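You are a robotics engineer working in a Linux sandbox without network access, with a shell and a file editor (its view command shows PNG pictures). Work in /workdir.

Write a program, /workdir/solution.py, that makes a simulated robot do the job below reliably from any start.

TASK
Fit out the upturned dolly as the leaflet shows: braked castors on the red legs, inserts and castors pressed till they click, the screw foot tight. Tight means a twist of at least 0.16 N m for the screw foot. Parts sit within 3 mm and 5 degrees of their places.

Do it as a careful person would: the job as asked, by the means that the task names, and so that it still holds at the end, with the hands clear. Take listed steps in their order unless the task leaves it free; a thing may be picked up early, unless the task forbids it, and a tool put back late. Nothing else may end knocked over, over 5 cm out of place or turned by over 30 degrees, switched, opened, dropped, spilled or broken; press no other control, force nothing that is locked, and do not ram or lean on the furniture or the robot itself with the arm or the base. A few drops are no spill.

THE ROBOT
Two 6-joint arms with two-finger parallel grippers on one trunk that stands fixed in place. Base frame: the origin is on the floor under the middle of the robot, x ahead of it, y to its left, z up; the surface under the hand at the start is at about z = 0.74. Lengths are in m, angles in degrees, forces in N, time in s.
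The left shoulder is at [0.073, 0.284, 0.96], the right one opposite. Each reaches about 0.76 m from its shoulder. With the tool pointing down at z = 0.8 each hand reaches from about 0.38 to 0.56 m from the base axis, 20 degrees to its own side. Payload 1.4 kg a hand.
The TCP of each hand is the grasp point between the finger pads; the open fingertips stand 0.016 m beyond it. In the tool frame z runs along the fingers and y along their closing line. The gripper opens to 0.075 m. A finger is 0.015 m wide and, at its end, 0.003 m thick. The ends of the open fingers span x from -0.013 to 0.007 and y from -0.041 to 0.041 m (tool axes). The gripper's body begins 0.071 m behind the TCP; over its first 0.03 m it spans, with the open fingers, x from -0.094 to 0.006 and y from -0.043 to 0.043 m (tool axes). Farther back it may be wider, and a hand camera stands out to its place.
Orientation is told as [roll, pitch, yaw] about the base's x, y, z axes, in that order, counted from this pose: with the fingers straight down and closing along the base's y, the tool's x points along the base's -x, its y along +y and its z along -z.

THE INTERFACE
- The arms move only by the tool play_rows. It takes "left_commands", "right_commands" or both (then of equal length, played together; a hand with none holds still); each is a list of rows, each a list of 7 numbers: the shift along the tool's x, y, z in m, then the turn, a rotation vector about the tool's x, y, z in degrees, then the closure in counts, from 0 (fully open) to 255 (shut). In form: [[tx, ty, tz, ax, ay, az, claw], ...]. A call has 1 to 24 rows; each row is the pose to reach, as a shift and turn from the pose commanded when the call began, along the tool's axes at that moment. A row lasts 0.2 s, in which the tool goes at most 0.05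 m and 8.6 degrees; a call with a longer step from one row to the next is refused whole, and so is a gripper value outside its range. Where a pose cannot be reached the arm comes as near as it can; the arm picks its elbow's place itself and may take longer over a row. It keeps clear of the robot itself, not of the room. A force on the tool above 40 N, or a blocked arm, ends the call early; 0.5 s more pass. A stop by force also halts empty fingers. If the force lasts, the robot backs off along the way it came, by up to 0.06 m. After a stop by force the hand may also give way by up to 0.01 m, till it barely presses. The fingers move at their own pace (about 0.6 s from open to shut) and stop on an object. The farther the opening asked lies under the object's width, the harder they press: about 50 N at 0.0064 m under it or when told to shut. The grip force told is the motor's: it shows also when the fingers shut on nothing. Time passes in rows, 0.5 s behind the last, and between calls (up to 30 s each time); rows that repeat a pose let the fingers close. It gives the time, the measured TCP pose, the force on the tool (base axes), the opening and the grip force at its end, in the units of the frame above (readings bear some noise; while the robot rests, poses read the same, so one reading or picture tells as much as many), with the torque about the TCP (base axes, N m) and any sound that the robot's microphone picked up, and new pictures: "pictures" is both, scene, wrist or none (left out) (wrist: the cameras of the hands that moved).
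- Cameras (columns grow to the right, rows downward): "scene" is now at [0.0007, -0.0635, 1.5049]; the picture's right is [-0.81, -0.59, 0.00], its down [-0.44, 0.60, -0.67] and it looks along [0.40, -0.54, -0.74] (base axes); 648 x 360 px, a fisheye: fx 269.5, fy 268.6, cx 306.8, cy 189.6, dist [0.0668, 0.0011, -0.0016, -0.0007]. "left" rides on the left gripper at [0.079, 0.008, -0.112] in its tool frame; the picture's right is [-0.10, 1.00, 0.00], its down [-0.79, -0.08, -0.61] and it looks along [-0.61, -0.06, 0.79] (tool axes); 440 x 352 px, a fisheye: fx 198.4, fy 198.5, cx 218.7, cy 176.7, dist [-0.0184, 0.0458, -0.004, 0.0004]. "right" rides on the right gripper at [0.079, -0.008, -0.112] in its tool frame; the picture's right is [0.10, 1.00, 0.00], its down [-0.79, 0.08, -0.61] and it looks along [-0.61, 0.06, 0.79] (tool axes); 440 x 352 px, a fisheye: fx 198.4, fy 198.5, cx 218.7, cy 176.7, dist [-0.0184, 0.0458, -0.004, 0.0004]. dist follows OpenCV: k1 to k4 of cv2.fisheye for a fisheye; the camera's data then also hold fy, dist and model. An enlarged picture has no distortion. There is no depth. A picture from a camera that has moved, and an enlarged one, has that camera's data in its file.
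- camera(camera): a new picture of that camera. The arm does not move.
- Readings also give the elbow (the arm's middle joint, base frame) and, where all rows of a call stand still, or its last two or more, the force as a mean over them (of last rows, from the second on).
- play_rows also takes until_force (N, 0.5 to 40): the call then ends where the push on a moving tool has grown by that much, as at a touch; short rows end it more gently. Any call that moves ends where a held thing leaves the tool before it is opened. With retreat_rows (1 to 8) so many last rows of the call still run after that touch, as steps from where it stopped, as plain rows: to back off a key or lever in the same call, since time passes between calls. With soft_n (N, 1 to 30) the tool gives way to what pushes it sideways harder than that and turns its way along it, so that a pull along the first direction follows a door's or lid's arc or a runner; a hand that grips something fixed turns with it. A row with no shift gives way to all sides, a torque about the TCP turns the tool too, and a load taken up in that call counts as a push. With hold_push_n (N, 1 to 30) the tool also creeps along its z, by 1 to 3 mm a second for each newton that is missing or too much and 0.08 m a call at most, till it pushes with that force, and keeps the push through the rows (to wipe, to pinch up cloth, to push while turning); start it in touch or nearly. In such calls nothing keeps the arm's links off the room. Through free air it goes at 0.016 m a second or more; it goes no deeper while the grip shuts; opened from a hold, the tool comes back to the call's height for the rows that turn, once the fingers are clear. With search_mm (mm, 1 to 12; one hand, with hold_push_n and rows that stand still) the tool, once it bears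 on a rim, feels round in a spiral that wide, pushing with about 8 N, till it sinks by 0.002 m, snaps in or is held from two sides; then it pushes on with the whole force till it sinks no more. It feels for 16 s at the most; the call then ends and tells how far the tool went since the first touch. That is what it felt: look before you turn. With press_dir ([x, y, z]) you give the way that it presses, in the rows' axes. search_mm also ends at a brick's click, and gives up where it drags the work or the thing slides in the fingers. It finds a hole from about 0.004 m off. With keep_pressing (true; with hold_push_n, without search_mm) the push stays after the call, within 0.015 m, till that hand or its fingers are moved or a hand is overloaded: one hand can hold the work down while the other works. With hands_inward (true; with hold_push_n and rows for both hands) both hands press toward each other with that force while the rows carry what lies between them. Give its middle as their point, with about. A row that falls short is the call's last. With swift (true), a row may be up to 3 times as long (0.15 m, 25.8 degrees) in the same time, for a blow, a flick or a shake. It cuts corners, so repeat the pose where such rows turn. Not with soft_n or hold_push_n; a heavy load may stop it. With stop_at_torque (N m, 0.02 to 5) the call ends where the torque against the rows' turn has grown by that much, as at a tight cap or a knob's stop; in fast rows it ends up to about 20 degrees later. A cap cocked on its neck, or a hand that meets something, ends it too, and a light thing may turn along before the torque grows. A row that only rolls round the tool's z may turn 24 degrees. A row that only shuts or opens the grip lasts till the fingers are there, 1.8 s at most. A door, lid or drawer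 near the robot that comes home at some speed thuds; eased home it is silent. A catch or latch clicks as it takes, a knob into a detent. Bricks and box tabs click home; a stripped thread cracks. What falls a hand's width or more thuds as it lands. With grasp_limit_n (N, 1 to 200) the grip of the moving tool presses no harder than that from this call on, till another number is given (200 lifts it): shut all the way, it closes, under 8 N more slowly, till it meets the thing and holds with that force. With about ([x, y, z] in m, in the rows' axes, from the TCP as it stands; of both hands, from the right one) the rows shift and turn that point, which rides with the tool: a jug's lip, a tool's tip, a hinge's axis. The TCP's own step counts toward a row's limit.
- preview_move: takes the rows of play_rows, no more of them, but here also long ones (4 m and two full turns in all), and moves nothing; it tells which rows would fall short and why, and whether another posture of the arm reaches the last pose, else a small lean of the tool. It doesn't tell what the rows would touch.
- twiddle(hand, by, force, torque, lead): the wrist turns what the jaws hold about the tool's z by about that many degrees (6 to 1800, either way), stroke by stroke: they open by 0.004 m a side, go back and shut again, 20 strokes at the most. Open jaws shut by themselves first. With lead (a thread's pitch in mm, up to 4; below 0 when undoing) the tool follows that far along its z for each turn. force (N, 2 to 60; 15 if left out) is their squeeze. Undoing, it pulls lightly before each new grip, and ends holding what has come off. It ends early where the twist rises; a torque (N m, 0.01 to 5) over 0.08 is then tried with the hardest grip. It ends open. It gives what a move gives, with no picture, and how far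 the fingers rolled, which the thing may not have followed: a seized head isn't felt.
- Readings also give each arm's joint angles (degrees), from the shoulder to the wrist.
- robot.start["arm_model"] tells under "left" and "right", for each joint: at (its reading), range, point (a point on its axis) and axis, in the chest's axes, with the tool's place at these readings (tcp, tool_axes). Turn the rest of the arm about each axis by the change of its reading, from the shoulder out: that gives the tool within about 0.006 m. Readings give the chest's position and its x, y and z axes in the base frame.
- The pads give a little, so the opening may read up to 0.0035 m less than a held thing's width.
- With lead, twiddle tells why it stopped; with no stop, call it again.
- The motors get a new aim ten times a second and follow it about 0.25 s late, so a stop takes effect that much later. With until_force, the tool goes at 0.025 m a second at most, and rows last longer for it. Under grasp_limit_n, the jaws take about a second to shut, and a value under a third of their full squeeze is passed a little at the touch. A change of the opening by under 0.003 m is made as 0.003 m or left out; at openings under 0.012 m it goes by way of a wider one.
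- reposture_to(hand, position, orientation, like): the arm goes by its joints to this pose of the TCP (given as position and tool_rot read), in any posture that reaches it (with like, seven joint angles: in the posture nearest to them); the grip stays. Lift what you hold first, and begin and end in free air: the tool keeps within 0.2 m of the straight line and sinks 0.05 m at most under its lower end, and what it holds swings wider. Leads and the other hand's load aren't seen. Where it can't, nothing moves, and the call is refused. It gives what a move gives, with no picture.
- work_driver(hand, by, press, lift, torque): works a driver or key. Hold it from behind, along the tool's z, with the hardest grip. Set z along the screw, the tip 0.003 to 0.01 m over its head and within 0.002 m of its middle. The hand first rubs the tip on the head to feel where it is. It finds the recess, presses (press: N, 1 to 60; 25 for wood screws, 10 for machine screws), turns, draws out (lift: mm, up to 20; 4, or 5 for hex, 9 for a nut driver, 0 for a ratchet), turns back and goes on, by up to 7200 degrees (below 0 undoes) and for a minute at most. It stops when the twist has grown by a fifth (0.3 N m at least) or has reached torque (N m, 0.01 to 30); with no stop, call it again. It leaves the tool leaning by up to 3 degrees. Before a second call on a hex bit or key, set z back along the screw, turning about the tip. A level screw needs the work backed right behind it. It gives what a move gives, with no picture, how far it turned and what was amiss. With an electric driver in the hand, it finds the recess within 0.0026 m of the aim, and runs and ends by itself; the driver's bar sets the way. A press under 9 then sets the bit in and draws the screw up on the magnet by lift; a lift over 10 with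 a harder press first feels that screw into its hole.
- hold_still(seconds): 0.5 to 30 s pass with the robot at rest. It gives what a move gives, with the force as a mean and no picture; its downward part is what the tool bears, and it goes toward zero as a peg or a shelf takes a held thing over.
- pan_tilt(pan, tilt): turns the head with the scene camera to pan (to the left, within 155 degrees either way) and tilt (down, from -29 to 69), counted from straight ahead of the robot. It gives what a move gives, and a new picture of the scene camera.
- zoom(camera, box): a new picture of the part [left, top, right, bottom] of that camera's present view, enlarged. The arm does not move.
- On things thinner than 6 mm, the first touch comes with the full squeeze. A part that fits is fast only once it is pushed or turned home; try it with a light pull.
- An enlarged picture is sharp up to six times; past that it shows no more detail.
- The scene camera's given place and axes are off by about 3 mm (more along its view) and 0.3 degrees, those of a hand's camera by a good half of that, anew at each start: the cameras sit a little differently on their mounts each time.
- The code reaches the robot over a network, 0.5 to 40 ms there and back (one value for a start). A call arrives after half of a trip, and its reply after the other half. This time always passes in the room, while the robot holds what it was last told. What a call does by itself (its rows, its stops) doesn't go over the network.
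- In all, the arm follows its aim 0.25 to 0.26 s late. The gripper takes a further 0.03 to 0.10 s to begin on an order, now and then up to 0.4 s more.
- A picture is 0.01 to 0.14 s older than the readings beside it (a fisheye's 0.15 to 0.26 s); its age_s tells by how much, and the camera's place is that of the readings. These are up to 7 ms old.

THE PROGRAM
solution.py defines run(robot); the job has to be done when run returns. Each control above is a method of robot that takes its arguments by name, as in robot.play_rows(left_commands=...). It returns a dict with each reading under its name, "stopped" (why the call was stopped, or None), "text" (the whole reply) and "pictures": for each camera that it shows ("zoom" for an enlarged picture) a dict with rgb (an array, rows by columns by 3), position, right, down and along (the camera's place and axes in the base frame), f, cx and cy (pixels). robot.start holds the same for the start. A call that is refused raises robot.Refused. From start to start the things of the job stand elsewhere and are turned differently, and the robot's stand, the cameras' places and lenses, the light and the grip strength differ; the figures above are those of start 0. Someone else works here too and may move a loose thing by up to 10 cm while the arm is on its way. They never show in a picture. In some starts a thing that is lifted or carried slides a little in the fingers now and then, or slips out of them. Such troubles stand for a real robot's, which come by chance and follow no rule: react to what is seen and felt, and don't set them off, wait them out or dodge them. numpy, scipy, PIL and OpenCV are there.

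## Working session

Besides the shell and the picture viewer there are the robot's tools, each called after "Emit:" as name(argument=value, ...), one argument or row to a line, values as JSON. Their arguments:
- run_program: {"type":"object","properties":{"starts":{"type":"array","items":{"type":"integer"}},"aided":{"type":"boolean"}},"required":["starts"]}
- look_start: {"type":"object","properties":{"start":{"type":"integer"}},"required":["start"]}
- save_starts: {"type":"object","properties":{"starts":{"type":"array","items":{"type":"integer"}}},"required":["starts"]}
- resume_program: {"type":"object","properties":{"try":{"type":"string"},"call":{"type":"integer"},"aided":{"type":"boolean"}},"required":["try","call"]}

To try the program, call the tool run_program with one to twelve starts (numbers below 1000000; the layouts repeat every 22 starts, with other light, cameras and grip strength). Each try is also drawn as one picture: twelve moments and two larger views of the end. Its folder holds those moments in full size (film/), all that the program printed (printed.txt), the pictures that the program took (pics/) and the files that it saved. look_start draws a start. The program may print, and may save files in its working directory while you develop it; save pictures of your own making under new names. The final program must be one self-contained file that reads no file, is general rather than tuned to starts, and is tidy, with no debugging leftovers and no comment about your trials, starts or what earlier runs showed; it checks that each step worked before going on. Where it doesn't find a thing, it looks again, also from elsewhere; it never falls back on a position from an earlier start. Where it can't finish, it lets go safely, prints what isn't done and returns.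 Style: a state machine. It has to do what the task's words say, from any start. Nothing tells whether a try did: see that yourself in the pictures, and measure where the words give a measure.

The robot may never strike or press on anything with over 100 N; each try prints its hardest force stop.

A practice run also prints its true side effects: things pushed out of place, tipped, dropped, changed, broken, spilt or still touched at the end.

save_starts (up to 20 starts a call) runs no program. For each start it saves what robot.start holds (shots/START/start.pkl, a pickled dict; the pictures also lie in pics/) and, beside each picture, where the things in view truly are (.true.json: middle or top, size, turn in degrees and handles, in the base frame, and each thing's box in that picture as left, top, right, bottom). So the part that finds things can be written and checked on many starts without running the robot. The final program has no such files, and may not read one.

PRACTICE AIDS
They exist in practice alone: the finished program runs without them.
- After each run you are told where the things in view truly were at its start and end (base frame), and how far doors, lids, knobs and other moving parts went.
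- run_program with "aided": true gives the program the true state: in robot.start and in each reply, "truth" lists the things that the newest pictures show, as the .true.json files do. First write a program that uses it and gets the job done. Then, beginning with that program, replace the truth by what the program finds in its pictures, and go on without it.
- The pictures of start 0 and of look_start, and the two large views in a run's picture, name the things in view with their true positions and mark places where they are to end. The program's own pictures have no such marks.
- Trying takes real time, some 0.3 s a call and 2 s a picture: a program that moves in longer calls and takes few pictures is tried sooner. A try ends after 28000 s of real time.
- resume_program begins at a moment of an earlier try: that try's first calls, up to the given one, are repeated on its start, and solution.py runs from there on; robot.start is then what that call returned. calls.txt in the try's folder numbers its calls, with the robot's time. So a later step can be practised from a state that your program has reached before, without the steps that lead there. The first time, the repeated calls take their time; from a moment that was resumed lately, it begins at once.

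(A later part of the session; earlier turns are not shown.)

```bash
cd /workdir; cat src/h_plan.py
```

```text
# ---------------------------------------------------------------- choosing grips and places

PLAY = 0.013        # by which the open fingers are wider than the part
MOST_LEAN = 53      # degrees that the tool may be off pointing down
STAND_LEAN = 78     # the same where a fallen part is only stood up in a hole
SLIDES = (15, 25, 33, 41)    # millimetres by which the dolly may be drawn away from the rack
SIGHT = np.array([(*np.multiply((79, -8, -172), k) + (0, 0, 5), 6) for k in np.linspace(0.15, 0.7, 9)]) * MM
LANES = Kind("lanes", None, None,
             [box((RAIL_END, RAIL_END + 70), (-26, 26), (0, 40), turn(Z, end) @ at(y=y))
              for end in (0, 180) for y in (-RAIL_Y, RAIL_Y)])


def way_out(kind, T, gap=0.0):
    """Shifts that take a part out of its seat at T, from a gap on, and then to where it can be seen in the hand."""
    out = T[:3, 2] * max(kind.depth + 0.007 - gap, 0.015)
    return np.array([out / 2, out, out + Z * (0.006 if T[2, 2] > 0.5 else 0.045)])


class Move:
    """A part, the grip to take it by, and its goal: a seat, or else a pose on the table."""

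    def __init__(self, cost, part, grip, width, seat=None, place=None):
        self.cost, self.part, self.grip, self.width, self.seat, self.place = cost, part, grip, width, seat, place


def lean(poses):
    """Degrees by which tools are off pointing straight down."""
    return np.arccos(np.clip(-poses[..., 2, 2], -1, 1)) / DEG


def askew(kind, T):
    """Degrees by which a part at T is off the nearest way in which it can rest."""
    ups = np.array([(rest @ other)[2, :3] for rest in kind.rests for other in kind.turns])
    return np.arccos(np.clip((T[..., 2, :3] @ ups.T).max(-1), -1, 1)) / DEG


def nearest_first(things, points):
    return sorted(things, key=lambda thing: np.linalg.norm(thing.middle() - points, axis=-1).min())


def best_grip(costs, part, seat=None, place=None):
    k = costs.argmin()
    return Move(costs[k], part, part.kind.grips[k], part.kind.widths[k], seat, place)


def cheapest(moves):
    return min((move for move in moves if move and np.isfinite(move.cost)), key=lambda move: move.cost, default=None)


class Planner:
    """Weighs the ways to handle the parts as things stand; an impossible way costs infinitely much."""

    def __init__(self, hand, bench, *ignored):
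        self.hand, self.bench, self.ignored = hand, bench, ignored
        self.least = 1.5 * MM if hand.part is None else -0.3 * MM    # room asked for round the fingertips
        self.spaces = functools.lru_cache(None)(self._spaces)

    def _spaces(self, part):
        """Apart from the part in hand: the dolly with its parts and the table, and all the rest."""
        work = self.bench.work()
        rest = [thing for thing in self.bench.things if thing not in (part, *work, *self.ignored)]
        return Space([thing for thing in work if thing is not part]), Space(rest, table=False)

    def effort(self, tools, widths, way, part=None, most_lean=MOST_LEAN):
        """The cost of taking or leaving a part with the tool at each of these poses."""
        work, others = self.spaces(part)
        cost = np.full(len(tools), np.inf)
        for width in np.unique(widths):
            which = np.flatnonzero((widths == width) & (lean(tools) < most_lean))
            poses = np.array([tools[which] @ shift(z=-back) for back in (0, 0.02, STAND_OFF)]
                             + [pose(step) @ tools[which] for step in (0 * Z, *way)])
            room = self.hand.room(poses).min(0)
            which, poses, room = which[room > 3], poses[:, room > 3], room[room > 3]
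            if len(which) == 0:
                continue
            gap, touch = np.ones((2, len(which)))
            for group, balls in ((poses[:3], hand_balls(width + PLAY)), (poses[3:], hand_balls(width))):
                tips, flat = balls[:, 2] > -0.025, group.reshape(-1, 4, 4)
                free = np.minimum(others.clearance(flat, balls), work.clearance(flat, balls[~tips]))
                gap = np.minimum(gap, free.reshape(group.shape[:2]).min(0))
                touch = np.minimum(touch, work.clearance(flat, balls[tips]).reshape(group.shape[:2]).min(0))
            total = lean(tools[which]) + 2.0 * np.maximum(12 - room, 0) + 0.7 * np.maximum(12 - gap / MM, 0) ** 2
            cost[which] = np.where((gap > 2 * MM) & (touch > self.least), total, np.inf)
        return cost

    def risk(self, tools, part):
        """The added cost of grips that the camera cannot watch, or that are much like one that has failed there."""
        cost = 40.0 * np.any([space.clearance(tools, SIGHT) < 0 for space in (*self.spaces(part), self.hand.trunk)], 0)
        for T in self.bench.failures:
            alike = 35 * (np.abs(tools[:, :3, 1] @ T[:3, 1]) > 0.85) + 20 * (tools[:, :3, 0] @ T[:3, 0] > 0.9)
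            cost += alike * (np.linalg.norm(tools[:, :3, 3] - T[:3, 3], axis=1) < 0.03)
        return cost

    def taking(self, part, T=None, grips=slice(None)):
        """The cost of each grip on a part where it lies, or if it lay at T."""
        tools = (part.T if T is None else T) @ part.kind.grips[grips]
        way = part.way if T is None else UPWARD
        return self.effort(tools, part.kind.widths[grips], way, part) + self.risk(tools, part)

    def seating(self, seat, grips, widths, part=None):
        """The cost of each grip at a seat, for each turn of the part that fits there."""
        kind, T = seat.kind, self.bench.dolly.T @ seat.T
        way = way_out(kind, T)
        gaps = self.spaces(part)[1].clearance(np.array([pose(step) @ T for step in way]), kind.balls())
        tools = (T @ kind.turns[:, None] @ grips).reshape(-1, 4, 4)
        most_lean = MOST_LEAN if seat.where and kind is not FOOT else STAND_LEAN
        cost = self.effort(tools, np.tile(widths, len(kind.turns)), way, part, most_lean)
        cost += 2 * lean(tools) * (kind is not BUFFER)
        return cost.reshape(len(kind.turns), -1) + (np.inf if gaps.min() < 3 * MM else 0)

    def fitting(self, part, seat):
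        return self.seating(seat, part.kind.grips, part.kind.widths, part).min(0)

    def goals(self, part, seats):
        """The seats with the cost of each grip there; a fallen castor can also be stood in one, to be taken anew."""
        goals = [(seat, self.fitting(part, seat)) for seat in seats]
        if part.fallen() and part.kind is not FOOT:
            for (seat, cost), yaw in itertools.product(list(goals), range(0, 360, 15)):
                stand = Seat(part.kind, seat.T @ turn(Z, yaw))
                later = (self.taking(part, self.bench.dolly.T @ stand.T) + cost).min()
                goals.append((stand, self.fitting(part, stand) + later + 40))
        return goals

    def prospects(self, part, seats):
        """For each grip, the least cost at one of the seats; with no seats, none."""
        return np.min([cost for _, cost in self.goals(part, seats)] or [0 * part.kind.widths], 0)

    def direct(self, part, seats):
        """The best way to take a part straight to one of the seats."""
        taking = self.taking(part)
        return cheapest(best_grip(taking + cost, part, seat) for seat, cost in self.goals(part, seats))

    def places(self, part):
        """Places on the table that are free for a part and well within reach, the best first."""
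        dolly = self.bench.dolly.T
        spots = np.array([shift(x, y, TABLE) for x in np.arange(0.22, 0.5, 0.025)
                          for y in np.arange(-0.76, 0.05, 0.025)])
        kept = [Thing(LANES, dolly)] + [Thing(DOLLY, dolly @ at(x)) for x in SLIDES[1::2]]
        ball = np.array([[0, 0, 0.01, part.kind.radius]])
        free = np.minimum(self.bench.space(part, table=False).clearance(spots, ball) - 0.008,
                          Space(kept, table=False).clearance(spots, ball))
        reach = np.linalg.norm(spots[:, :2, 3] - self.hand.arm.base[:2, 3], axis=1)
        rank = np.abs(reach - 0.39) - 3 * free + 0.2 * np.linalg.norm(spots[:, :3, 3] - part.middle(), axis=1)
        return spots[np.argsort(rank)[free[np.argsort(rank)] > 0][:12]]

    def laying(self, part, T, grips, widths):
        """The cost of each grip for laying a part down at T, for each of its turns."""
        tools = (T @ part.kind.turns[:, None] @ grips).reshape(-1, 4, 4)
        return self.effort(tools, np.tile(widths, len(part.kind.turns)), UPWARD, part).reshape(len(part.kind.turns), -1)

    def best_place(self, part, grips, widths, costs, onward):
        """Cost, grip and pose for laying a part where it is easy to take again; onward is each grip's later cost."""
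        kind, again = part.kind, np.flatnonzero(np.isfinite(onward))
        best = (np.inf, 0, None)
        for rest in kind.rests[:2] if len(again) else ():
            if not np.any(lean(rest @ kind.turns[:, None] @ grips) < MOST_LEAN):
                continue
            centred = pose(-carry(rest, kind.middle) * (1, 1, 0)) @ rest
            for tried, spot in enumerate(self.places(part)):
                for T in (spot @ turn(Z, yaw) @ centred for yaw in range(0, 360, 30)):
                    later = (self.taking(part, T, again) + onward[again]).min()
                    if later + costs.min() < best[0]:
                        cost = self.laying(part, T, grips, widths) + costs + later
                        way, grip = np.unravel_index(cost.argmin(), cost.shape)
                        best = min(best, (cost.min(), grip, T @ kind.turns[way]), key=lambda entry: entry[0])
                if tried >= 2 and np.isfinite(best[0]):
                    break
            if np.isfinite(best[0]):
                break
        return best

    def any_place(self, move):
        """Where the held part can be set down if not level: as near to a rest as the hand can hold it, or else low."""
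        hand, kind = self.hand, self.hand.part.kind
        tools = np.array([hand_pose(0, 0, 0, yaw, tilt, roll) for yaw in range(0, 360, 30)
                          for tilt in range(-20, 51, 10) for roll in (-45, -20, 0, 20, 45)])
        lowest = np.min([(balls[:, :3] @ tools[:, 2, :3].T - balls[:, 3:]).min(0)
                         for balls in (hand.balls(), hand_balls(move.width + PLAY))], 0)
        middles = tools[:, :3, :3] @ carry(hand.hold, kind.middle)
        tools[:, :3, 3] = -np.c_[middles[:, :2], lowest - 1.5 * MM]
        awkward = 3 * askew(kind, tools @ hand.hold)
        for spot in self.places(hand.part):
            cost = self.effort(spot @ tools, np.full(len(tools), move.width), UPWARD) + awkward
            if np.isfinite(cost.min()):
                place = spot @ tools[cost.argmin()] @ hand.hold
                return Move(cost.min(), hand.part, inverse(hand.hold), move.width, place=place)
        return None

    def by_the_table(self, part, seats):
        """The best way to lay a part down so that it can go to one of the seats; with no seats, just aside."""
        kind, taking = part.kind, self.taking(part)
        first = np.argsort(taking)[:min(np.isfinite(taking).sum(), 6)]
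        onward = self.prospects(part, seats)
        cost, grip, T = self.best_place(part, kind.grips[first], kind.widths[first], taking[first], onward)
        if T is None:
            return None
        return Move(cost + 40, part, kind.grips[first[grip]], kind.widths[first[grip]], place=T)

    def fishing(self, part):
        """A way to lift a part by its top, however it lies; it may turn as the fingers close, and has no goal yet."""
        points = carry(part.T, part.kind.points)
        top = pose(np.r_[part.middle()[:2], points[:, 2].max() - 0.012])
        tools = np.array([pinch(top @ turn(Z, yaw), tilt) for yaw in range(0, 360, 15) for tilt in (0, 15, 30, 45)])
        widths = np.minimum(np.ptp(points @ tools[:, :3, 1].T, axis=0).round(3) - 0.006, OPENING - PLAY)
        cost = self.effort(tools, widths, part.way, part) + self.risk(tools, part) + 4 * widths / MM
        return cheapest([Move(cost.min(), part, inverse(part.T) @ tools[cost.argmin()], widths[cost.argmin()])])

    def onward(self, move):
        """Where the held part can go, held as it is: to its seat or place if possible, or else to a free place."""
        part, grips, widths = self.hand.part, inverse(self.hand.hold)[None], np.array([round(self.hand.arm.width, 3)])
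        if move.seat is not None:
            cost = self.seating(move.seat, grips, widths)[:, 0]
            goal = self.bench.dolly.T @ move.seat.T @ part.kind.turns[cost.argmin()]
            if np.isfinite(cost.min()):
                return Move(cost.min(), part, grips[0], move.width, move.seat, goal)
        elif move.place is not None and np.isfinite(self.laying(part, move.place, grips, widths)[0, 0]):
            return move
        for seats in ([seat for seat in self.bench.open_seats() if seat.kind is part.kind], []):
            cost, _, T = self.best_place(part, grips, widths, np.zeros(1), self.prospects(part, seats))
            if T is not None:
                return Move(cost, part, grips[0], move.width, place=T)
        return self.any_place(move)

    def poking(self, seat):
        """The best way to push a part home with the fingertips."""
        kind, T = seat.kind, self.bench.dolly.T @ seat.T
        cost = self.effort(T @ kind.pokes, kind.poke_widths, way_out(kind, T), seat.part)
        k = cost.argmin()
        return cheapest([Move(cost[k], seat.part, kind.pokes[k], kind.poke_widths[k], seat, T)])

    def best_move(self, parts, seats):
        move = cheapest(self.direct(part, seats) for part in parts)
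        if move is None or move.cost > 70:
            return cheapest([move] + [self.by_the_table(part, seats) for part in parts])
        return move

    def aside(self, things, near):
        """A move that takes one of the things out of the way, the one nearest to some points first."""
        for thing in nearest_first(things, near):
            move = self.by_the_table(thing, []) or self.fishing(thing)
            if move is not None:
                return move
        return None


def seat_cost(planner, seats):
    return max(planner.seating(seat, seat.kind.grips, seat.kind.widths).min() for seat in seats)


def room_needed(hand, bench, seats, start):
    """Where to slide the dolly, at most to the last of SLIDES from its start, to free the seats; None if not at all."""
    here, small = bench.dolly.T, bench.loose(BUFFER, INSERT, RING)
    gone = (inverse(start) @ here)[0, 3] / MM
    options = [(seat_cost(Planner(hand, bench, *small), seats) - 15, None)]
    for x in SLIDES:
        if x > gone + 8:
            bench.move_dolly(here @ at(x - gone))
            if not in_the_way(bench, bench.dolly.T, bench.of(LEAFLET) + bench.of(RACK)):
                options.append((seat_cost(Planner(hand, bench, *small), seats) + 0.3 * x, bench.dolly.T))
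    bench.move_dolly(here)
    return min(options, key=lambda option: option[0])[1]


def in_the_way(bench, goal, things):
    """The things that the dolly would run into on its way to the goal."""
    way = np.array([bench.dolly.T] + list(line_between(bench.dolly.T, goal, 0.01))) @ inverse(bench.dolly.T)
    swept = Space([Thing(thing.kind, T @ thing.T) for T in way for thing in bench.work()], table=False)
    return [thing for thing in things if swept.clearance(thing.T[None], thing.kind.balls())[0] < 6 * MM]


def next_move(hand, bench, seats, home):
    """The next thing to do toward filling the open seats of a step, or None; home is where the dolly first stood."""
    kind, planner = seats[0].kind, Planner(hand, bench)
    targets = np.array([(bench.dolly.T @ seat.T)[:3, 3] for seat in seats])
    if kind is BUFFER and len(seats) == 2 and seats[0].T[0, 3] < 0:
        goal = room_needed(hand, bench, seats, home)
        if goal is not None:
            obstacles = in_the_way(bench, goal, bench.loose())
            if obstacles:
                return planner.aside(obstacles, targets)
            return cheapest([best_grip(planner.taking(bench.dolly), bench.dolly, place=goal)])
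    parts = bench.loose(kind)
    move = planner.best_move(parts, seats)
    if move is None or move.cost > 160:
        near = np.r_[targets, [part.middle() for part in parts]]
        for thing in nearest_first(bench.loose(BUFFER, INSERT, RING), targets):
            if np.sort(np.linalg.norm(thing.middle() - near, axis=1))[int(thing in parts)] < 0.17:
                freed = Planner(hand, bench, thing).best_move([part for part in parts if part is not thing], seats)
                if freed is not None and (move is None or freed.cost < move.cost - 60):
                    clearing = planner.aside([thing], near)
                    if clearing is not None:
                        return clearing
    return move or cheapest(planner.fishing(part) for part in parts)
```

```bash
cd /workdir; cat src/j_job.py
```

```text
# ---------------------------------------------------------------- the job

State = enum.Enum("State", "SURVEY CALIBRATE SEARCH CHOOSE LOOK GRASP SLIDE CARRY LAY LEAVE INSERT PLUG PRESS SCREW "
                           "TIGHTEN RELEASE CHECK POKE RECOVER FINISH END")

HEAD_TURNS = ((-42, 58), (-25, 62), (-58, 55))
PARKING = ((200, -640, 1000, -65, 20), (200, 30, 1000, 65, 20))    # x, y, z in mm, yaw and tilt
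# Where the hand looks at the dolly from to calibrate itself: x, y, z in mm, yaw, tilt and roll in the dolly's frame.
CALIBRATION_POSES = ((0, -30, 190, 90, 0, 0), (-30, 0, 170, 10, 5, 0), (70, 30, 160, 100, 20, 0),
                     (40, 0, 170, 170, 0, 8), (-20, 30, 150, 60, 10, -10))
# Spots on the table, in mm in the dolly's frame, that the hand's camera searches.
SEARCH_SPOTS = ((280, 0), (-300, 0), (-400, 90), (-400, -90), (320, 130), (320, -110), (0, -150), (0, 0), (0, 150))
PRESS_FORCES = (17, 22, 27, 31)    # N, tried in turn till the part clicks
RING_FITTING_GRIP = 7              # N, light enough to leave the ring's hole in shape
WAGGLE = np.array([(0.2 * np.cos(k * np.pi / 2), 0.2 * np.sin(k * np.pi / 2), -1) for k in (0, 1, 2, 3)] + [-Z])
THREAD, PITCH = 0.009, 0.0015      # length and pitch of the foot's thread
TIGHT = 0.33                       # N m as the motors tell it, which is well over 0.16 N m at the foot
SURVEYS = 6                        # most looks with the head camera
PATIENCE = 14                      # rounds without a newly filled seat before giving up


def along(T, distance):
    """A pose moved out along its own z, the axis of a seat."""
    return T @ shift(z=distance)


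class Job:
    """The state machine: each state is a method of that name, which gives the next state."""

    def __init__(self, robot):
        self.robot, self.hand = robot, Hand(robot)
        self.arm, self.bench = self.hand.arm, Bench(self.hand.arm.chest)
        self.eyes = Eyes(self.hand, self.bench)
        self.home, self.move, self.spots, self.looks = None, None, [], []
        self.surveys = self.rounds = self.misses = self.strokes = self.pokes = 0
        self.astray = False

    def run(self):
        state = State.SURVEY
        while state is not State.END:
            state = self.step(state)

    def step(self, state):
        try:
            return getattr(self, state.name.lower())()
        except (Trouble, self.robot.Refused) as trouble:
            print(f"{state.name.lower()}: {trouble}")
            self.rounds += 1
            self.astray |= isinstance(trouble, Astray)
            return State.RECOVER if self.rounds <= PATIENCE else State.FINISH

    # ------------------------------------------------------------ getting to know the table

    def survey(self):
        """Parks the left arm and finds the dolly, the leaflet, the rack and the parts with the head camera."""
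        if self.surveys == 0:
            left = Arm(self.robot, "left")
            left.anchor()
            left.play(eased(left.aim, joint_angles(inverse(left.base) @ hand_pose(300, 380, 970))))
            self.arm.anchor()
        else:
            self.hand.travel(hand_pose(*PARKING[self.surveys % 2]), self.bench.space())
        views = self.eyes.scene_views(*HEAD_TURNS[self.surveys % len(HEAD_TURNS)])
        self.surveys, self.astray = self.surveys + 1, False
        self.eyes.find_fixtures(views)
        if not all(self.bench.of(kind) for kind in (DOLLY, LEAFLET, RACK)) and self.surveys < len(HEAD_TURNS):
            return State.SURVEY
        if self.bench.dolly is None:
            return State.FINISH
        for view in views[2:]:
            self.eyes.find_parts(view, False)
        return State.CALIBRATE if self.home is None else State.SEARCH

    def calibrate(self):
        """Learns the errors of the arm and of its camera from views of the dolly and of the open fingers."""
        views = []
        for numbers in CALIBRATION_POSES:
            T = self.bench.dolly.T @ hand_pose(*numbers)
            if self.hand.room(T) > 3 and self.bench.space().clearance(T[None], self.hand.balls())[0] > MARGIN:
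                self.hand.travel(T, self.bench.space())
                views.append((self.arm.q, self.hand.zoom(carry(self.hand.tool(), (0.02, 0, 0.06)), 0.15)))
        if len(views) < 3:
            raise Trouble("too few places to see the dolly from")
        self.hand.find_fingers([view for _, view in views])
        for q, view in views:
            self.eyes.find_dolly(view, q)
        self.home = self.bench.dolly.T
        self.plan_search(carry(self.home, X))
        return State.SEARCH

    def search(self):
        """Looks with the hand's camera at every doubtful part, and over the table till none is missing."""
        doubtful = [part for part in self.bench.loose() if not part.sure]
        if not self.eyes.any_missing():
            return State.CHOOSE
        if doubtful:
            part = nearest_first(doubtful, self.hand.tool()[:3, 3])[0]
            self.look_over(part.middle(), 0.2)
            part.sure = True
        elif self.spots:
            self.look_over(self.spots.pop(0), 0.17)
        elif self.surveys < SURVEYS:
            self.eyes.upset.update(kind for kind in PARTS if self.eyes.missing(kind))
            self.plan_search(self.hand.tool()[:3, 3])
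            return State.SURVEY
        else:
            return State.CHOOSE
        return State.SEARCH

    def look_over(self, point, radius):
        """Looks at a place, from a side that it has not lately been seen from."""
        earlier = [T for place, T in self.looks if np.linalg.norm(place - point) < 0.02]
        poses = self.hand.viewpoints(point, 0.19, self.bench.space())
        for T in sorted(poses, key=lambda T: sum(apart(T, other)[1] < 50 for other in earlier))[:1]:
            self.looks.append((point, T))
            self.hand.travel(T, self.bench.space())
            self.eyes.refresh(self.hand.zoom(point, radius))

    def plan_search(self, near):
        spots = [carry(self.home, np.array([x, y, 10]) * MM) for x, y in SEARCH_SPOTS]
        self.spots = sorted(spots, key=lambda spot: np.linalg.norm(spot - near))

    def lose(self, *parts):
        """Forgets where some parts are, to search for them from there outward."""
        self.bench.forget(parts)
        self.eyes.upset.add(parts[0].kind)
        self.plan_search(parts[0].middle())
        self.spots[:0] = [np.r_[parts[0].middle()[:2], TABLE + 0.01]] * (3 if parts[0].kind.head else 1)
        return State.SEARCH

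    def choose(self):
        """Decides what to do next toward the first step of the leaflet that is not done."""
        seats = self.bench.open_seats()
        self.rounds += 1
        self.misses = 0
        if not seats or self.rounds > PATIENCE:
            return State.FINISH
        if self.astray:
            return State.SURVEY
        for seat in seats:
            if seat.part is not None:
                self.move = Move(0, seat.part, None, None, seat)
                return State.CHECK
        parts = self.bench.loose(seats[0].kind)
        if not parts:
            return State.FINISH
        self.move = next_move(self.hand, self.bench, seats, self.home)
        if self.move is None:
            self.rounds += 3
            return self.lose(*parts)
        return State.LOOK

    # ------------------------------------------------------------ taking and laying down

    def look(self):
        """Brings the open hand before the part and measures where it lies."""
        hand, move, part = self.hand, self.move, self.move.part
        self.bench.failures.append(part.T @ move.grip)    # till the grip has worked
        hand.reach_for(part.T @ move.grip @ shift(z=-STAND_OFF), move.width + PLAY, self.bench.space())
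        if part is self.bench.dolly:
            self.eyes.find_dolly(hand.zoom(carry(hand.tool(), (0, 0, STAND_OFF)), 0.12))
            return State.GRASP
        fit = self.eyes.relocate(part, hand.zoom(part.middle(), part.kind.radius + 0.035), 22)
        if fit is None or not fit.good(part.likeness() - 0.05):
            return self.lose(part)
        distance, angle = apart(part.T @ move.grip, fit.T @ move.grip)
        part.T = fit.T
        if distance < 0.008 and angle < 8:
            return State.GRASP
        self.bench.failures.pop()
        return State.CHOOSE

    def grasp(self):
        """Closes the fingers on the part and lifts it."""
        hand, move, part = self.hand, self.move, self.move.part
        part.sure = False
        hand.glide(part.T @ move.grip @ shift(z=-0.014))
        if part is not self.bench.dolly:
            if not self.eyes.trim(part, hand.zoom(part.middle(), part.kind.radius + 0.015)):
                raise Trouble(f"the {part.kind.name} is no longer before the fingers")
        T = part.T @ move.grip
        hand.settle(T, 0.8 * MM)
        off = (inverse(T) @ hand.tool())[:3, 3]
        if np.linalg.norm(off) > 3 * MM:
            raise Trouble(f"the fingers do not get round the {part.kind.name}")
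        hand.fingers(0, part.kind.squeeze)
        if move.seat is None and move.place is None and self.arm.width > 0.005:
            move.width = self.arm.width + PAD_GIVE
        if not hand.has(move.width):
            raise Trouble(f"the fingers have missed the {part.kind.name}")
        part.sure = True
        self.bench.failures.pop()
        if part is self.bench.dolly:
            return State.SLIDE
        self.bench.forget([part])
        hand.part, hand.hold, hand.span = part, shift(-off[0], 0, -off[2]) @ inverse(move.grip), move.width
        way, part.way, part.propped = part.way, UPWARD, False
        for step in way[1:]:
            hand.glide(pose(step) @ T, 0.007)
        return State.CARRY

    def slide(self):
        """Draws the dolly along the table by its crossbar."""
        hand, dolly = self.hand, self.bench.dolly
        start = hand.tool()
        goal, lead = self.move.place @ inverse(dolly.T) @ start, np.zeros(3)
        hand.creep(line_between(start, goal, 0.003))
        for _ in range(5):
            short = (goal[:3, 3] - hand.tool()[:3, 3]) * (1, 1, 0)
            if np.linalg.norm(short) < 2 * MM or np.linalg.norm(lead) > 0.03:
                break
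            hand.creep(line_between(pose(lead) @ goal, pose(lead + 0.8 * short) @ goal, 0.003))
            lead = lead + 0.8 * short
        hand.model.put_dolly(pose(hand.tool()[:3, 3] - start[:3, 3]) @ dolly.T, 3, 1.5)
        self.bench.move_dolly(hand.model.dolly())
        hand.let_go(self.move.width + PLAY)
        self.eyes.find_dolly(hand.zoom(carry(hand.tool(), (0, 0, STAND_OFF)), 0.12))
        return State.CHOOSE

    def carry(self):
        """Takes the part to just before its goal, and measures it and the dolly in one picture."""
        hand, kind = self.hand, self.hand.part.kind
        if self.astray or self.misses > (8 if kind.head else 3):
            self.move.seat = self.move.place = None
        for _ in range(3):
            move = self.move = Planner(hand, self.bench).onward(self.move)
            if move is None:
                self.move = Move(0, hand.part, None, hand.span)
                raise Trouble(f"no way to put the {kind.name} anywhere")
            before = pose(way_out(kind, move.place)[-1] if move.seat else UPWARD[-1]) @ move.place
            hand.travel(before @ inverse(hand.hold), self.bench.space())
            if kind is RING and move.seat:
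                hand.fingers(0, RING_FITTING_GRIP)
            if not hand.has(hand.span):
                raise Trouble(f"the {kind.name} has left the fingers")
            view, hold = hand.zoom(carry(before, kind.middle), 0.08 if move.seat else 0.04), hand.hold
            self.eyes.find_load(view)
            distance, angle = apart(hold, hand.hold)
            if distance < 2.5 * MM and angle < 4:
                break
        if move.seat is None:
            return State.LAY
        move.place = self.seat_as_seen(view)
        return State.PLUG if kind is BUFFER else State.INSERT

    def seat_as_seen(self, view):
        on_dolly = inverse(self.bench.dolly.T) @ self.move.place
        return self.eyes.find_dolly(view) @ on_dolly

    def lay(self):
        """Sets the part down on the table."""
        hand = self.hand
        T = self.move.place @ inverse(hand.hold)
        hand.glide(shift(z=0.006) @ T)
        hand.creep(line_between(shift(z=0.006) @ T, shift(z=-0.002) @ T, 0.0015))
        return State.LEAVE

    def leave(self):
        """Lets go of a part on the table or in a stand; one that is bound to topple has to be found anew."""
        part, move = self.hand.load(), self.move
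        part.T = pose((part.T[:3, 3] - move.place[:3, 3]) * (1, 1, 0)) @ move.place
        self.bench.things.append(part)
        self.hand.let_go(move.width + PLAY)
        return State.CHOOSE if move.seat or askew(part.kind, part.T) < 1 else self.lose(part)

    # ------------------------------------------------------------ fitting

    def gap(self):
        """How far the held part still is from home, along its seat's axis."""
        return (inverse(self.move.place) @ self.hand.load().T)[2, 3]

    def ease_in(self, place, goal, stride):
        """Leads the held part along its seat's axis to a gap of goal, stride by stride; where it sticks, pushes harder
        and waggles the push. Tells whether it has gone well in."""
        hand, kind, force = self.hand, self.hand.part.kind, 0.0
        self.arm.clicked = False
        while self.gap() > goal + 0.003 and force <= kind.nudge:
            gap = self.gap()
            ahead = max(gap - stride, goal)
            poses = np.array([along(place, np.interp(k, (-1, 2), (gap, ahead))) for k in range(len(WAGGLE))])
            hand.creep(poses @ inverse(hand.hold), poses[:, :3, 3], force * WAGGLE @ place[:3, :3].T)
            gone = (gap - self.gap()) / (gap - ahead)
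            force = force + kind.nudge / 4 if gone < 0.35 else force / 2 if gone > 1.2 else force
        return self.gap() < 0.6 * kind.depth

    def insert(self):
        """Leads a part down into its seat; after misses it is tried a little to one side."""
        hand, kind = self.hand, self.hand.part.kind
        aside = turn(Z, 135 * self.misses) @ shift(0.0015) @ turn(Z, -135 * self.misses) if self.misses > 1 else I
        place = self.move.place @ aside
        hand.settle(along(place, kind.depth + 0.004) @ inverse(hand.hold), 0.6 * MM)
        if not self.ease_in(place, THREAD - 0.001 if kind is FOOT else 0, 0.007):
            return self.draw_back(place)
        if kind is FOOT:
            self.strokes = 0
            self.hand_over(self.gap())
            return State.RELEASE if lean(hand.tool()) > 8 else State.SCREW
        return State.PRESS if self.move.seat.where else State.LEAVE

    def plug(self):
        """Feels for the table with the buffer, which sets its height, and pushes it into the rail."""
        hand, move, tool = self.hand, self.move, inverse(self.hand.hold)
        hand.glide(shift(z=0.003) @ along(move.place, BUFFER.depth + 0.007) @ tool)
        move.place = self.seat_as_seen(hand.zoom(along(move.place, -0.02)[:3, 3], 0.08))
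        before = along(move.place, BUFFER.depth + 0.006)
        hand.creep(np.array([before @ tool] * 4), before[:3, 3], -3.5 * Z)
        height = np.clip(hand.load().T[2, 3] - before[2, 3], -0.002, 0.002)
        aside = np.cross(Z, before[:3, 2]) * (0, 0, 1.3, -1.3)[self.misses % 4] * MM
        move.place = pose(aside + Z * height) @ move.place
        hand.settle(shift(z=0.001) @ along(move.place, BUFFER.depth + 0.004) @ tool, 0.7 * MM)
        return State.PRESS if self.ease_in(move.place, 0, 0.0045) else self.draw_back(move.place)

    def draw_back(self, place):
        """Takes a part that has not gone in off its seat, for another try."""
        tool, clear = inverse(self.hand.hold), self.hand.part.kind.depth + 0.009
        self.hand.creep(line_between(along(place, self.gap()) @ tool, along(place, clear) @ tool, 0.003))
        self.misses += 1
        return State.CARRY

    def push_home(self, tool):
        """Pushes along the seat's axis with the tool at a pose: lightly, or harder and harder till it clicks."""
        seat, place = self.move.seat, self.move.place
        for force in PRESS_FORCES if seat.kind.clicks else (seat.kind.nudge,):
            if not self.arm.clicked:
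                self.hand.creep(np.array([tool] * 4), place[:3, 3], -force * place[:3, 2])
        seat.fast |= self.arm.clicked

    def press(self):
        self.push_home(self.move.place @ inverse(self.hand.hold))
        self.hand_over(self.gap())
        return State.RELEASE

    def hand_over(self, gap):
        """Counts the held part as one on the dolly from now on."""
        part, seat = self.hand.part, self.move.seat
        part.T = self.bench.dolly.T @ along(seat.T, gap if part.kind is FOOT or gap > 0.003 else 0)
        part.seat, seat.part, self.hand.part, self.pokes = seat, part, None, 0
        self.bench.things.append(part)

    def release(self):
        self.hand.let_go(self.move.width + PLAY)
        return State.CHECK

    def knob_grips(self, start, end, step):
        """Poses of the tool on the foot's knob as it is screwed in from one yaw of the hand to another."""
        place = self.move.part.T[:3, 3]
        return np.array([pose(place + Z * PITCH * min(yaw - start, 0) / 360) @ turn(Z, yaw) @ FOOT.grips[0]
                         for yaw in np.linspace(start, end, int(abs(end - start) / step) + 2)[1:]])

    def hand_yaw(self):
        bearing = np.arctan2(*(self.move.part.T[:3, 3] - self.arm.base[:3, 3])[1::-1]) / DEG
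        return bearing + wrap(heading(self.hand.tool() @ pose(axes=FLIPPED)) - bearing), bearing

    def screw(self):
        """One stroke with a grip so light that the fingers slip once the foot bears; then a look at its height."""
        hand, seat, foot = self.hand, self.move.seat, self.move.part
        yaw, bearing = self.hand_yaw()
        if not hand.has(FOOT.widths[0]):
            hand.play(hand.joints(self.knob_grips(yaw, bearing + 100, 7.8)) + hand.bias)
            hand.fingers(0, 12)
            yaw = bearing + 100
        hand.creep(self.knob_grips(yaw, bearing - 100, 7), foot.T[:3, 3], -2 * Z)
        twist, before = self.arm.twist, (inverse(self.bench.dolly.T @ seat.T) @ foot.T)[2, 3]
        hand.fingers(FOOT.widths[0] + PLAY)
        T = self.eyes.seated(seat, hand.zoom(carry(foot.T, Z * 0.02), 0.07))
        self.strokes += 1
        if T is None or self.strokes > 20:
            raise Trouble("the foot does not screw in")
        foot.T = self.bench.dolly.T @ along(seat.T, T[2, 3])
        bears = T[2, 3] < 0.9 * MM and (twist > 0.13 or before - T[2, 3] < 0.35 * MM)
        return State.TIGHTEN if bears else State.SCREW

    def tighten(self):
        """Turns on with a firm grip, a degree at a time, till the twist is high enough."""
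        hand = self.hand
        yaw, bearing = self.hand_yaw()
        hand.play(hand.joints(self.knob_grips(yaw, bearing, 7.8)) + hand.bias)
        hand.settle(self.knob_grips(bearing, bearing, 1)[0], 0.8 * MM)
        hand.fingers(0, 32)
        for T in self.knob_grips(bearing, bearing - 16, 1):
            hand.creep(np.array([T, T]))
            if self.arm.twist > TIGHT:
                self.move.seat.fast = True
                return State.RELEASE
        hand.fingers(FOOT.widths[0] + PLAY)
        return State.SCREW

    # ------------------------------------------------------------ checking and mending

    def check(self):
        """Looks whether the part sits where it should, and whether it has clicked or is tight."""
        hand, seat = self.hand, self.move.seat
        part, kind = seat.part, seat.kind
        for look in range(3):
            if look or kind is BUFFER or np.linalg.norm(hand.tool()[:3, 3] - part.middle()) > 0.12:
                hand.travel(self.eyes.viewpoint_for(part), self.bench.space())
            T = self.eyes.seated(seat, hand.zoom(part.middle(), 0.08))
            if T is not None and not (seat.fast and np.linalg.norm(T[:3, 3]) > 4 * MM):
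                break
        if T is None:
            seat.fast = False
            seat.part, seat.done = None, False
            return self.lose(part)
        part.T = self.bench.dolly.T @ seat.T @ T
        gap, angle = max(T[2, 3], 0), apart(I, T @ turn(Z, -heading(T)))[1]
        distance = np.linalg.norm((*T[:2, 3], gap))
        if kind.clicks or kind is FOOT:
            seat.done = seat.fast and distance < 4 * MM
        else:
            seat.done = distance < (2.2 + 0.3 * self.pokes) * MM and angle < 4.5
        if seat.done:
            self.rounds, self.looks, self.bench.failures = 0, [], []
            return State.CHOOSE
        if kind is FOOT and angle < 8:
            hand.reach_for(along(self.knob_grips(0, 0, 1)[0], -STAND_OFF), FOOT.widths[0] + PLAY, self.bench.space())
            hand.glide(self.knob_grips(0, 0, 1)[0])
            self.move.width, self.strokes = FOOT.widths[0], 0
            return State.SCREW
        if self.pokes < 3 and angle < 10 and gap < kind.depth + (0.001 if kind is BUFFER else -0.002):
            return State.POKE
        seat.part = part.seat = None
        part.propped, part.way = True, way_out(kind, self.bench.dolly.T @ seat.T, gap)
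        return State.CHOOSE

    def poke(self):
        """Pushes a part that is not quite home with the fingertips."""
        hand, self.pokes = self.hand, self.pokes + 1
        move = Planner(hand, self.bench).poking(self.move.seat)
        if move is None:
            raise Trouble(f"no room to push the {self.move.seat.kind.name} home")
        self.move, self.arm.clicked = move, False
        gap, way = max((inverse(move.place) @ move.part.T)[2, 3], 0), way_out(move.part.kind, move.place)
        hand.reach_for(pose(way[2]) @ move.place @ move.grip, move.width, self.bench.space())
        hand.glide(pose(way[1]) @ move.place @ move.grip)
        hand.settle(along(move.place, gap + 0.004) @ move.grip, 0.8 * MM)
        hand.creep(line_between(along(move.place, gap + 0.004) @ move.grip, move.place @ move.grip, 0.0015))
        self.push_home(move.place @ move.grip)
        move.part.T = move.place
        hand.creep(np.array([move.place @ move.grip] * 2))
        for step in way[1:]:
            hand.glide(pose(step) @ move.place @ move.grip)
        return State.CHECK

    def recover(self):
        """After a mishap: goes on with a part that is still held, or else frees the hand and looks anew."""
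        hand = self.hand
        self.arm.note(self.robot.hold_still(seconds=1.0))
        hand.relax()
        move = self.move
        if hand.part is not None and hand.has(hand.span):
            depth = hand.part.kind.depth
            if move.seat and move.place is not None and apart(move.place, hand.load().T)[0] < depth + 0.003:
                hand.glide(along(move.place, depth + 0.007) @ inverse(hand.hold), 0.004)
            hand.rise(self.bench.space())
            return State.CARRY
        if hand.part is not None and self.misses and move.seat in self.bench.seats():
            self.hand_over(move.seat.kind.depth / 2)
        dropped, hand.part = hand.part and hand.load(), None
        hand.fingers(self.arm.width + PLAY)
        hand.rise(self.bench.space())
        if dropped:
            return self.lose(dropped)
        return State.SURVEY if self.home is None or self.astray else State.SEARCH

    def finish(self):
        """Lets go of whatever is still held, takes the hand clear and tells what is not done."""
        hand = self.hand
        try:
            if hand.part is not None:
                move = Planner(hand, self.bench).onward(Move(0, hand.part, None, hand.span))
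                if move is not None:
                    self.move = move
                    hand.travel(pose(UPWARD[-1]) @ move.place @ inverse(hand.hold), self.bench.space())
                    self.lay()
                    self.leave()
            else:
                hand.fingers(self.arm.width + PLAY)
            hand.rise(self.bench.space())
            hand.travel(hand_pose(*PARKING[0]), self.bench.space())
        except (Trouble, self.robot.Refused) as trouble:
            print(f"finish: {trouble}")
        undone = [f"{seat.kind.name} at the {seat.where}" for seat in self.bench.seats() if not seat.done]
        print("Not done: " + ", ".join(undone) if undone else "The dolly is fitted out.")
        return State.END


def run(robot):
    Job(robot).run()
```

```bash
cd /workdir; grep -n -E "^(LOOK|>>>|   seated|SURVEY|FINISH|POKE|LEAVE)" runs/044_start41/log.txt | cut -c1-200 | head -70
```

```text
1:SURVEY t=0 call=0 
23:LOOK t=73 call=31 leg insert[ 0.45 -0.6 ] -> [ 0.39 -0.56] cost 40 lean 0
31:LEAVE t=106 call=46 
33:LOOK t=110 call=49 end buffer[ 0.22 -0.71] -> [ 0.22 -0.66] cost 52 lean 0
41:LEAVE t=140 call=63 
43:LOOK t=145 call=66 end buffer[ 0.22 -0.66] -> red corner 2 cost 12 lean 0
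64:   seated #24 end buffer 68/1.00 x1 [ 0.65 -0.15  0.6  -0.13 -0.13  0.34] 
66:LOOK t=188 call=91 leg insert[ 0.27 -0.6 ] -> [ 0.22 -0.66] cost 40 lean 0
74:LEAVE t=210 call=103 
76:LOOK t=214 call=106 end buffer[ 0.38 -0.74] -> red corner 1 cost 78 lean 20
85:LEAVE t=260 call=122 
91:LOOK t=268 call=127 end buffer[ 0.31 -0.79] -> red corner 1 cost 81 lean 30
112:   seated #37 end buffer 68/1.00 x1 [ 0.69  0.22  0.45 -0.17  0.08  0.53] 
114:LOOK t=327 call=157 dolly[ 0.37 -0.39] -> [ 0.37 -0.42] cost 0 lean 0
121:LOOK t=352 call=172 end buffer[ 0.44 -0.72] -> [ 0.35 -0.66] cost 140 lean 30
129:LEAVE t=378 call=185 
131:LOOK t=382 call=188 end buffer[ 0.34 -0.66] -> blue corner 1 cost 40 lean 20
155:   seated #48 end buffer 67/1.00 x1 [-0.76 -0.24  0.24  0.08 -0.12 -0.4 ] 
157:LOOK t=441 call=220 leg insert[ 0.22 -0.66] -> [ 0.22 -0.66] cost 40 lean 0
165:LEAVE t=463 call=233 
167:LOOK t=468 call=236 leg insert[ 0.22 -0.66] -> [ 0.22 -0.66] cost 40 lean 0
175:LEAVE t=489 call=250 
177:LOOK t=494 call=253 leg insert[ 0.22 -0.66] -> [ 0.22 -0.66] cost 40 lean 0
185:LEAVE t=510 call=264 
187:LOOK t=514 call=267 leg insert[ 0.22 -0.66] -> [ 0.22 -0.66] cost 40 lean 0
195:LEAVE t=532 call=279 
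197:LOOK t=537 call=282 leg insert[ 0.22 -0.66] -> [ 0.22 -0.66] cost 40 lean 0
205:LEAVE t=553 call=293 
207:LOOK t=558 call=296 leg insert[ 0.22 -0.66] -> [ 0.22 -0.66] cost 40 lean 0
215:LEAVE t=577 call=309 
217:LOOK t=582 call=312 leg insert[ 0.22 -0.66] -> [ 0.22 -0.66] cost 40 lean 0
225:LEAVE t=598 call=323 
227:LOOK t=602 call=326 leg insert[ 0.22 -0.66] -> [ 0.22 -0.66] cost 40 lean 0
235:LEAVE t=618 call=337 
237:LOOK t=623 call=340 leg insert[ 0.22 -0.66] -> [ 0.22 -0.66] cost 40 lean 0
245:LEAVE t=639 call=351 
247:LOOK t=643 call=354 leg insert[ 0.22 -0.66] -> [ 0.22 -0.66] cost 40 lean 0
255:LEAVE t=659 call=365 
257:LOOK t=664 call=368 leg insert[ 0.22 -0.66] -> [ 0.22 -0.66] cost 40 lean 0
265:LEAVE t=681 call=380 
267:LOOK t=686 call=383 leg insert[ 0.22 -0.66] -> [ 0.22 -0.66] cost 40 lean 0
275:LEAVE t=702 call=394 
277:LOOK t=706 call=397 leg insert[ 0.22 -0.66] -> [ 0.22 -0.66] cost 40 lean 0
285:LEAVE t=724 call=409 
287:LOOK t=728 call=412 leg insert[ 0.22 -0.66] -> [ 0.22 -0.66] cost 40 lean 0
295:LEAVE t=746 call=424 
297:FINISH t=751 call=427 
298:>>> Not done: end buffer at the blue corner 2, screw foot at the middle boss, bumper ring at the blue corner 1, bumper ring at the blue corner 2, bumper ring at the red corner 1, bumper ring at th
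```

View /workdir/runs/044_start41/film.png

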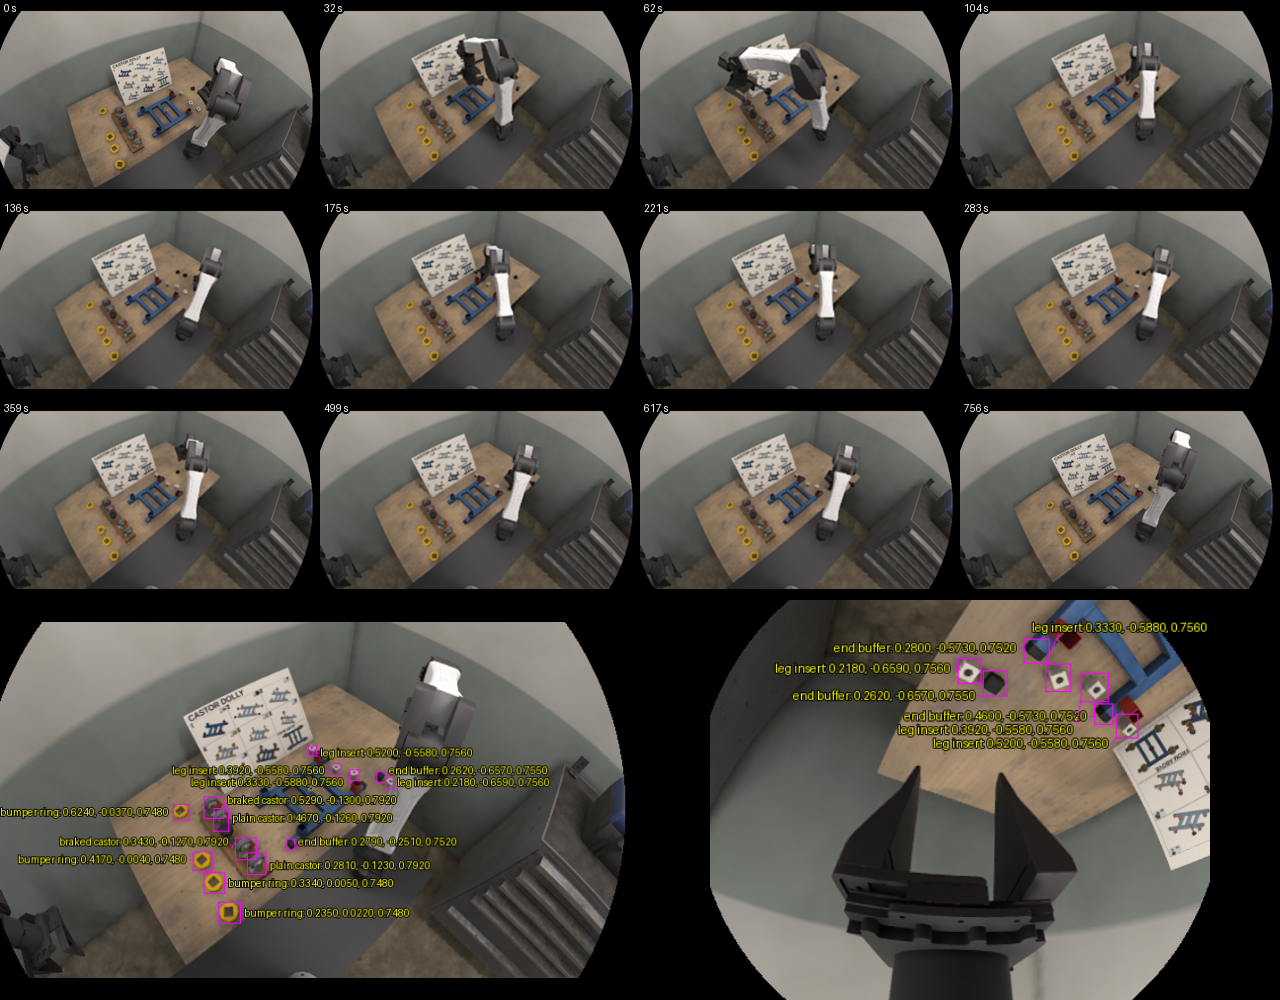

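```bash
cd /workdir; sed -n 1,22p runs/044_start41/log.txt | cut -c1-180; echo ...; sed -n 76,92p runs/044_start41/log.txt | cut -c1-200; cat dev/rp.py; cat dev/p1.py
```

```text
SURVEY t=0 call=0 
   parts #3 missing [1, 2, 2, 4, 4, 4]
   parts #3 missing [1, 2, 2, 4, 4, 4]
CALIBRATE t=4 call=7 
   dolly #8 727/0.90 x3 [ 0.51 -1.3   0.04] local [-0.07 -0.11  0.  ]
   dolly #8 491/0.92 x1 [-0.14  0.12  0.  ] local [0.61 0.11 0.22]
   dolly #8 309/0.91 x1 [-0.81 -0.17 -0.31] local [-0.3  -0.66  0.39]
   dolly #8 378/0.89 x1 [-0.08 -0.06  0.  ] local [ 0.15 -0.02 -0.11]
   dolly #8 428/0.91 x1 [ 0.03 -0.23  0.11] local [-0.12  0.09 -0.03]
SEARCH t=39 call=19 
   parts #9 missing [1, 2, 2, 4, 2, 3]
SEARCH t=43 call=21 
   parts #10 missing [1, 2, 2, 4, 0, 1]
SEARCH t=46 call=23 
   parts #11 missing [0, 1, 1, 0, 0, 1]
SEARCH t=56 call=26 
   parts #12 missing [0, 0, 0, 0, 0, 1]
SEARCH t=62 call=28 
   reloc #13 end buffer [ 0.44 -0.72] 80/0.61 x4 [ -0.6  -1.2  -0.1 110.9]
   parts #13 missing [0, 0, 0, 0, 0, 0]
SEARCH t=73 call=31 
CHOOSE t=73 call=31 
...
LOOK t=214 call=106 end buffer[ 0.38 -0.74] -> red corner 1 cost 78 lean 20
   reloc #28 end buffer [ 0.38 -0.74] 85/0.94 x3 [-2.2  3.6  0.2  0.5]
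GRASP t=221 call=108 
   trim #29 87/0.98 x1 True [2.53 1.8  0.04]
   settle [-0.81  0.12 -0.01]
CARRY t=232 call=114 
   load #30 73/0.87 x11  [-3.23  0.03  1.87] [  0.82 -21.91   0.24] w 22.4
   load #31 86/0.86 x2  [ 0.13  0.19 -0.31] [ 0.08 -0.16 -0.13] w 22.4
LAY t=256 call=120 
LEAVE t=260 call=122 
SEARCH t=264 call=125 
   reloc #32 end buffer [ 0.44 -0.72] 79/0.60 x4 [ -2.    1.2  -0.6 108.8]
   parts #32 missing [0, 0, 0, 0, 0, 0]
SEARCH t=268 call=127 
CHOOSE t=268 call=127 
LOOK t=268 call=127 end buffer[ 0.31 -0.79] -> red corner 1 cost 81 lean 30
   reloc #33 end buffer [ 0.31 -0.79] 132/0.88 x4 [-3.   3.4  1.5  0.4]
from dv import *
import io,os
_KINDS={k.name:k for k in PARTS+(DOLLY,RACK,LEAFLET,TRUNK)}
class Stub:
    Refused=Exception
class _U(pickle.Unpickler):
    def persistent_load(s,k): return s.robot if k=='robot' else _KINDS[k] if isinstance(k,str) else State[k[1]] if k[0]=='S' else View(load(zooms(s.run)[k[1]]),np.array(k[2]))
    def find_class(s,m,n): return globals()[n] if n in globals() and isinstance(globals()[n],type) and not m.startswith('numpy') else super().find_class(m,n)
def unp(path):
    with open(path,'rb') as f:
        u=_U(f); u.run=path.split('/runs/')[1].split('/')[0]; u.robot=Stub(); u.robot.start={'pictures':{'right':load('/workdir/start0/pics/000_right')}}; return u.load()
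def job(run,n):
    J=unp(f'/workdir/runs/{run}/job_{n}.pkl')[0]; J.bench.__dict__.setdefault("failures",[]); return J
def jobs(run): return sorted(int(f.split('_')[-1][:-4]) for f in glob.glob(f'/workdir/runs/{run}/job_*.pkl'))
def clear(J,T,width,part=None):
    for t in J.bench.things+[J.bench.trunk]:
        if t is part: continue
        c=Space([t],table=False).clearance(T[None],hand_balls(width))[0]
        if c<.02: print('   ',t.kind.name,t.middle().round(3),'%.1f'%(c*1e3))
def view_of(run,n,J):
    p=load(zooms(run)[n]); v=View(p)
    if v.camera[2,3]>1.35: return v,[]
    st=load(f'/workdir/runs/{run}/pics/000_right') if glob.glob(f'/workdir/runs/{run}/pics/000_right*') else None
    mount=shift(.079,-.008,-.112)@pose(axes=J.arm.mount[:3,:3])
    q=joint_angles(inverse(J.arm.base)@v.camera@inverse(mount))
    return v.taken_from(J.hand.model.camera(q)),hand_solids(J.hand.model.tool(q),OPENING)
def snap(run,n,name): return unp(f'/workdir/runs/{run}/snap/{n}_{name}.pkl')
from lay import *
import os
class Rb: start=pickle.load(open('/workdir/shots/1/start.pkl','rb'))
H=Hand(Rb)
def bench_of(st):
    L=layout(st); f=f'/tmp/leaf{st}.pkl'
    if not os.path.exists(f):
        p=pickle.load(open(f'/workdir/runs/016_start{st}/s.pkl','rb'))['scene'][0] if st<12 else pickle.load(open(f'/workdir/shots/{st}/start.pkl','rb'))['pictures']['scene']
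        F=search(LEAFLET,View(p),L[0].solids(),1); pickle.dump(F[0].T if F else None,open(f,'wb'))
    T=pickle.load(open(f,'rb')); B=Bench(H.arm.chest); B.things=L+([Thing(LEAFLET,T)] if T is not None else []); B.dolly=L[0]
    return B
def lean(T): return round(np.arccos(min(1,-T[2,2]))/DEG)
if __name__=='__main__':
  for st in map(int,sys.argv[1:]):
    B=bench_of(st); home=B.dolly.T; out=[]; t0=time.time(); tm=0
    for step in B.steps:
        for n in range(14):
            seats=[s for s in step if s.part is None]
            if not seats: break
            t1=time.time(); m=next_move(H,B,seats,home); tm=max(tm,time.time()-t1)
            if m is None: out.append('FAIL '+seats[0].kind.name+str([s.where for s in seats])); break
            tag=m.part.kind.name.split()[-1][0]+'%d/%d'%(m.cost,lean(m.part.T@m.grip))
            if m.part is B.dolly: out.append('SLIDE%d'%((inverse(home)@m.place)[0,3]*1e3)); B.move_dolly(m.place)
            elif m.seat: m.part.T=B.dolly.T@m.seat.T; m.part.seat=m.seat; m.seat.part=m.part; out.append(tag)
            else: m.part.T=m.place; out.append('('+tag+')')
        out.append('|')
    print(st,len(B.of(LEAFLET)),'%.0fs max %.1f'%(time.time()-t0,tm),' '.join(out),flush=True)
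```

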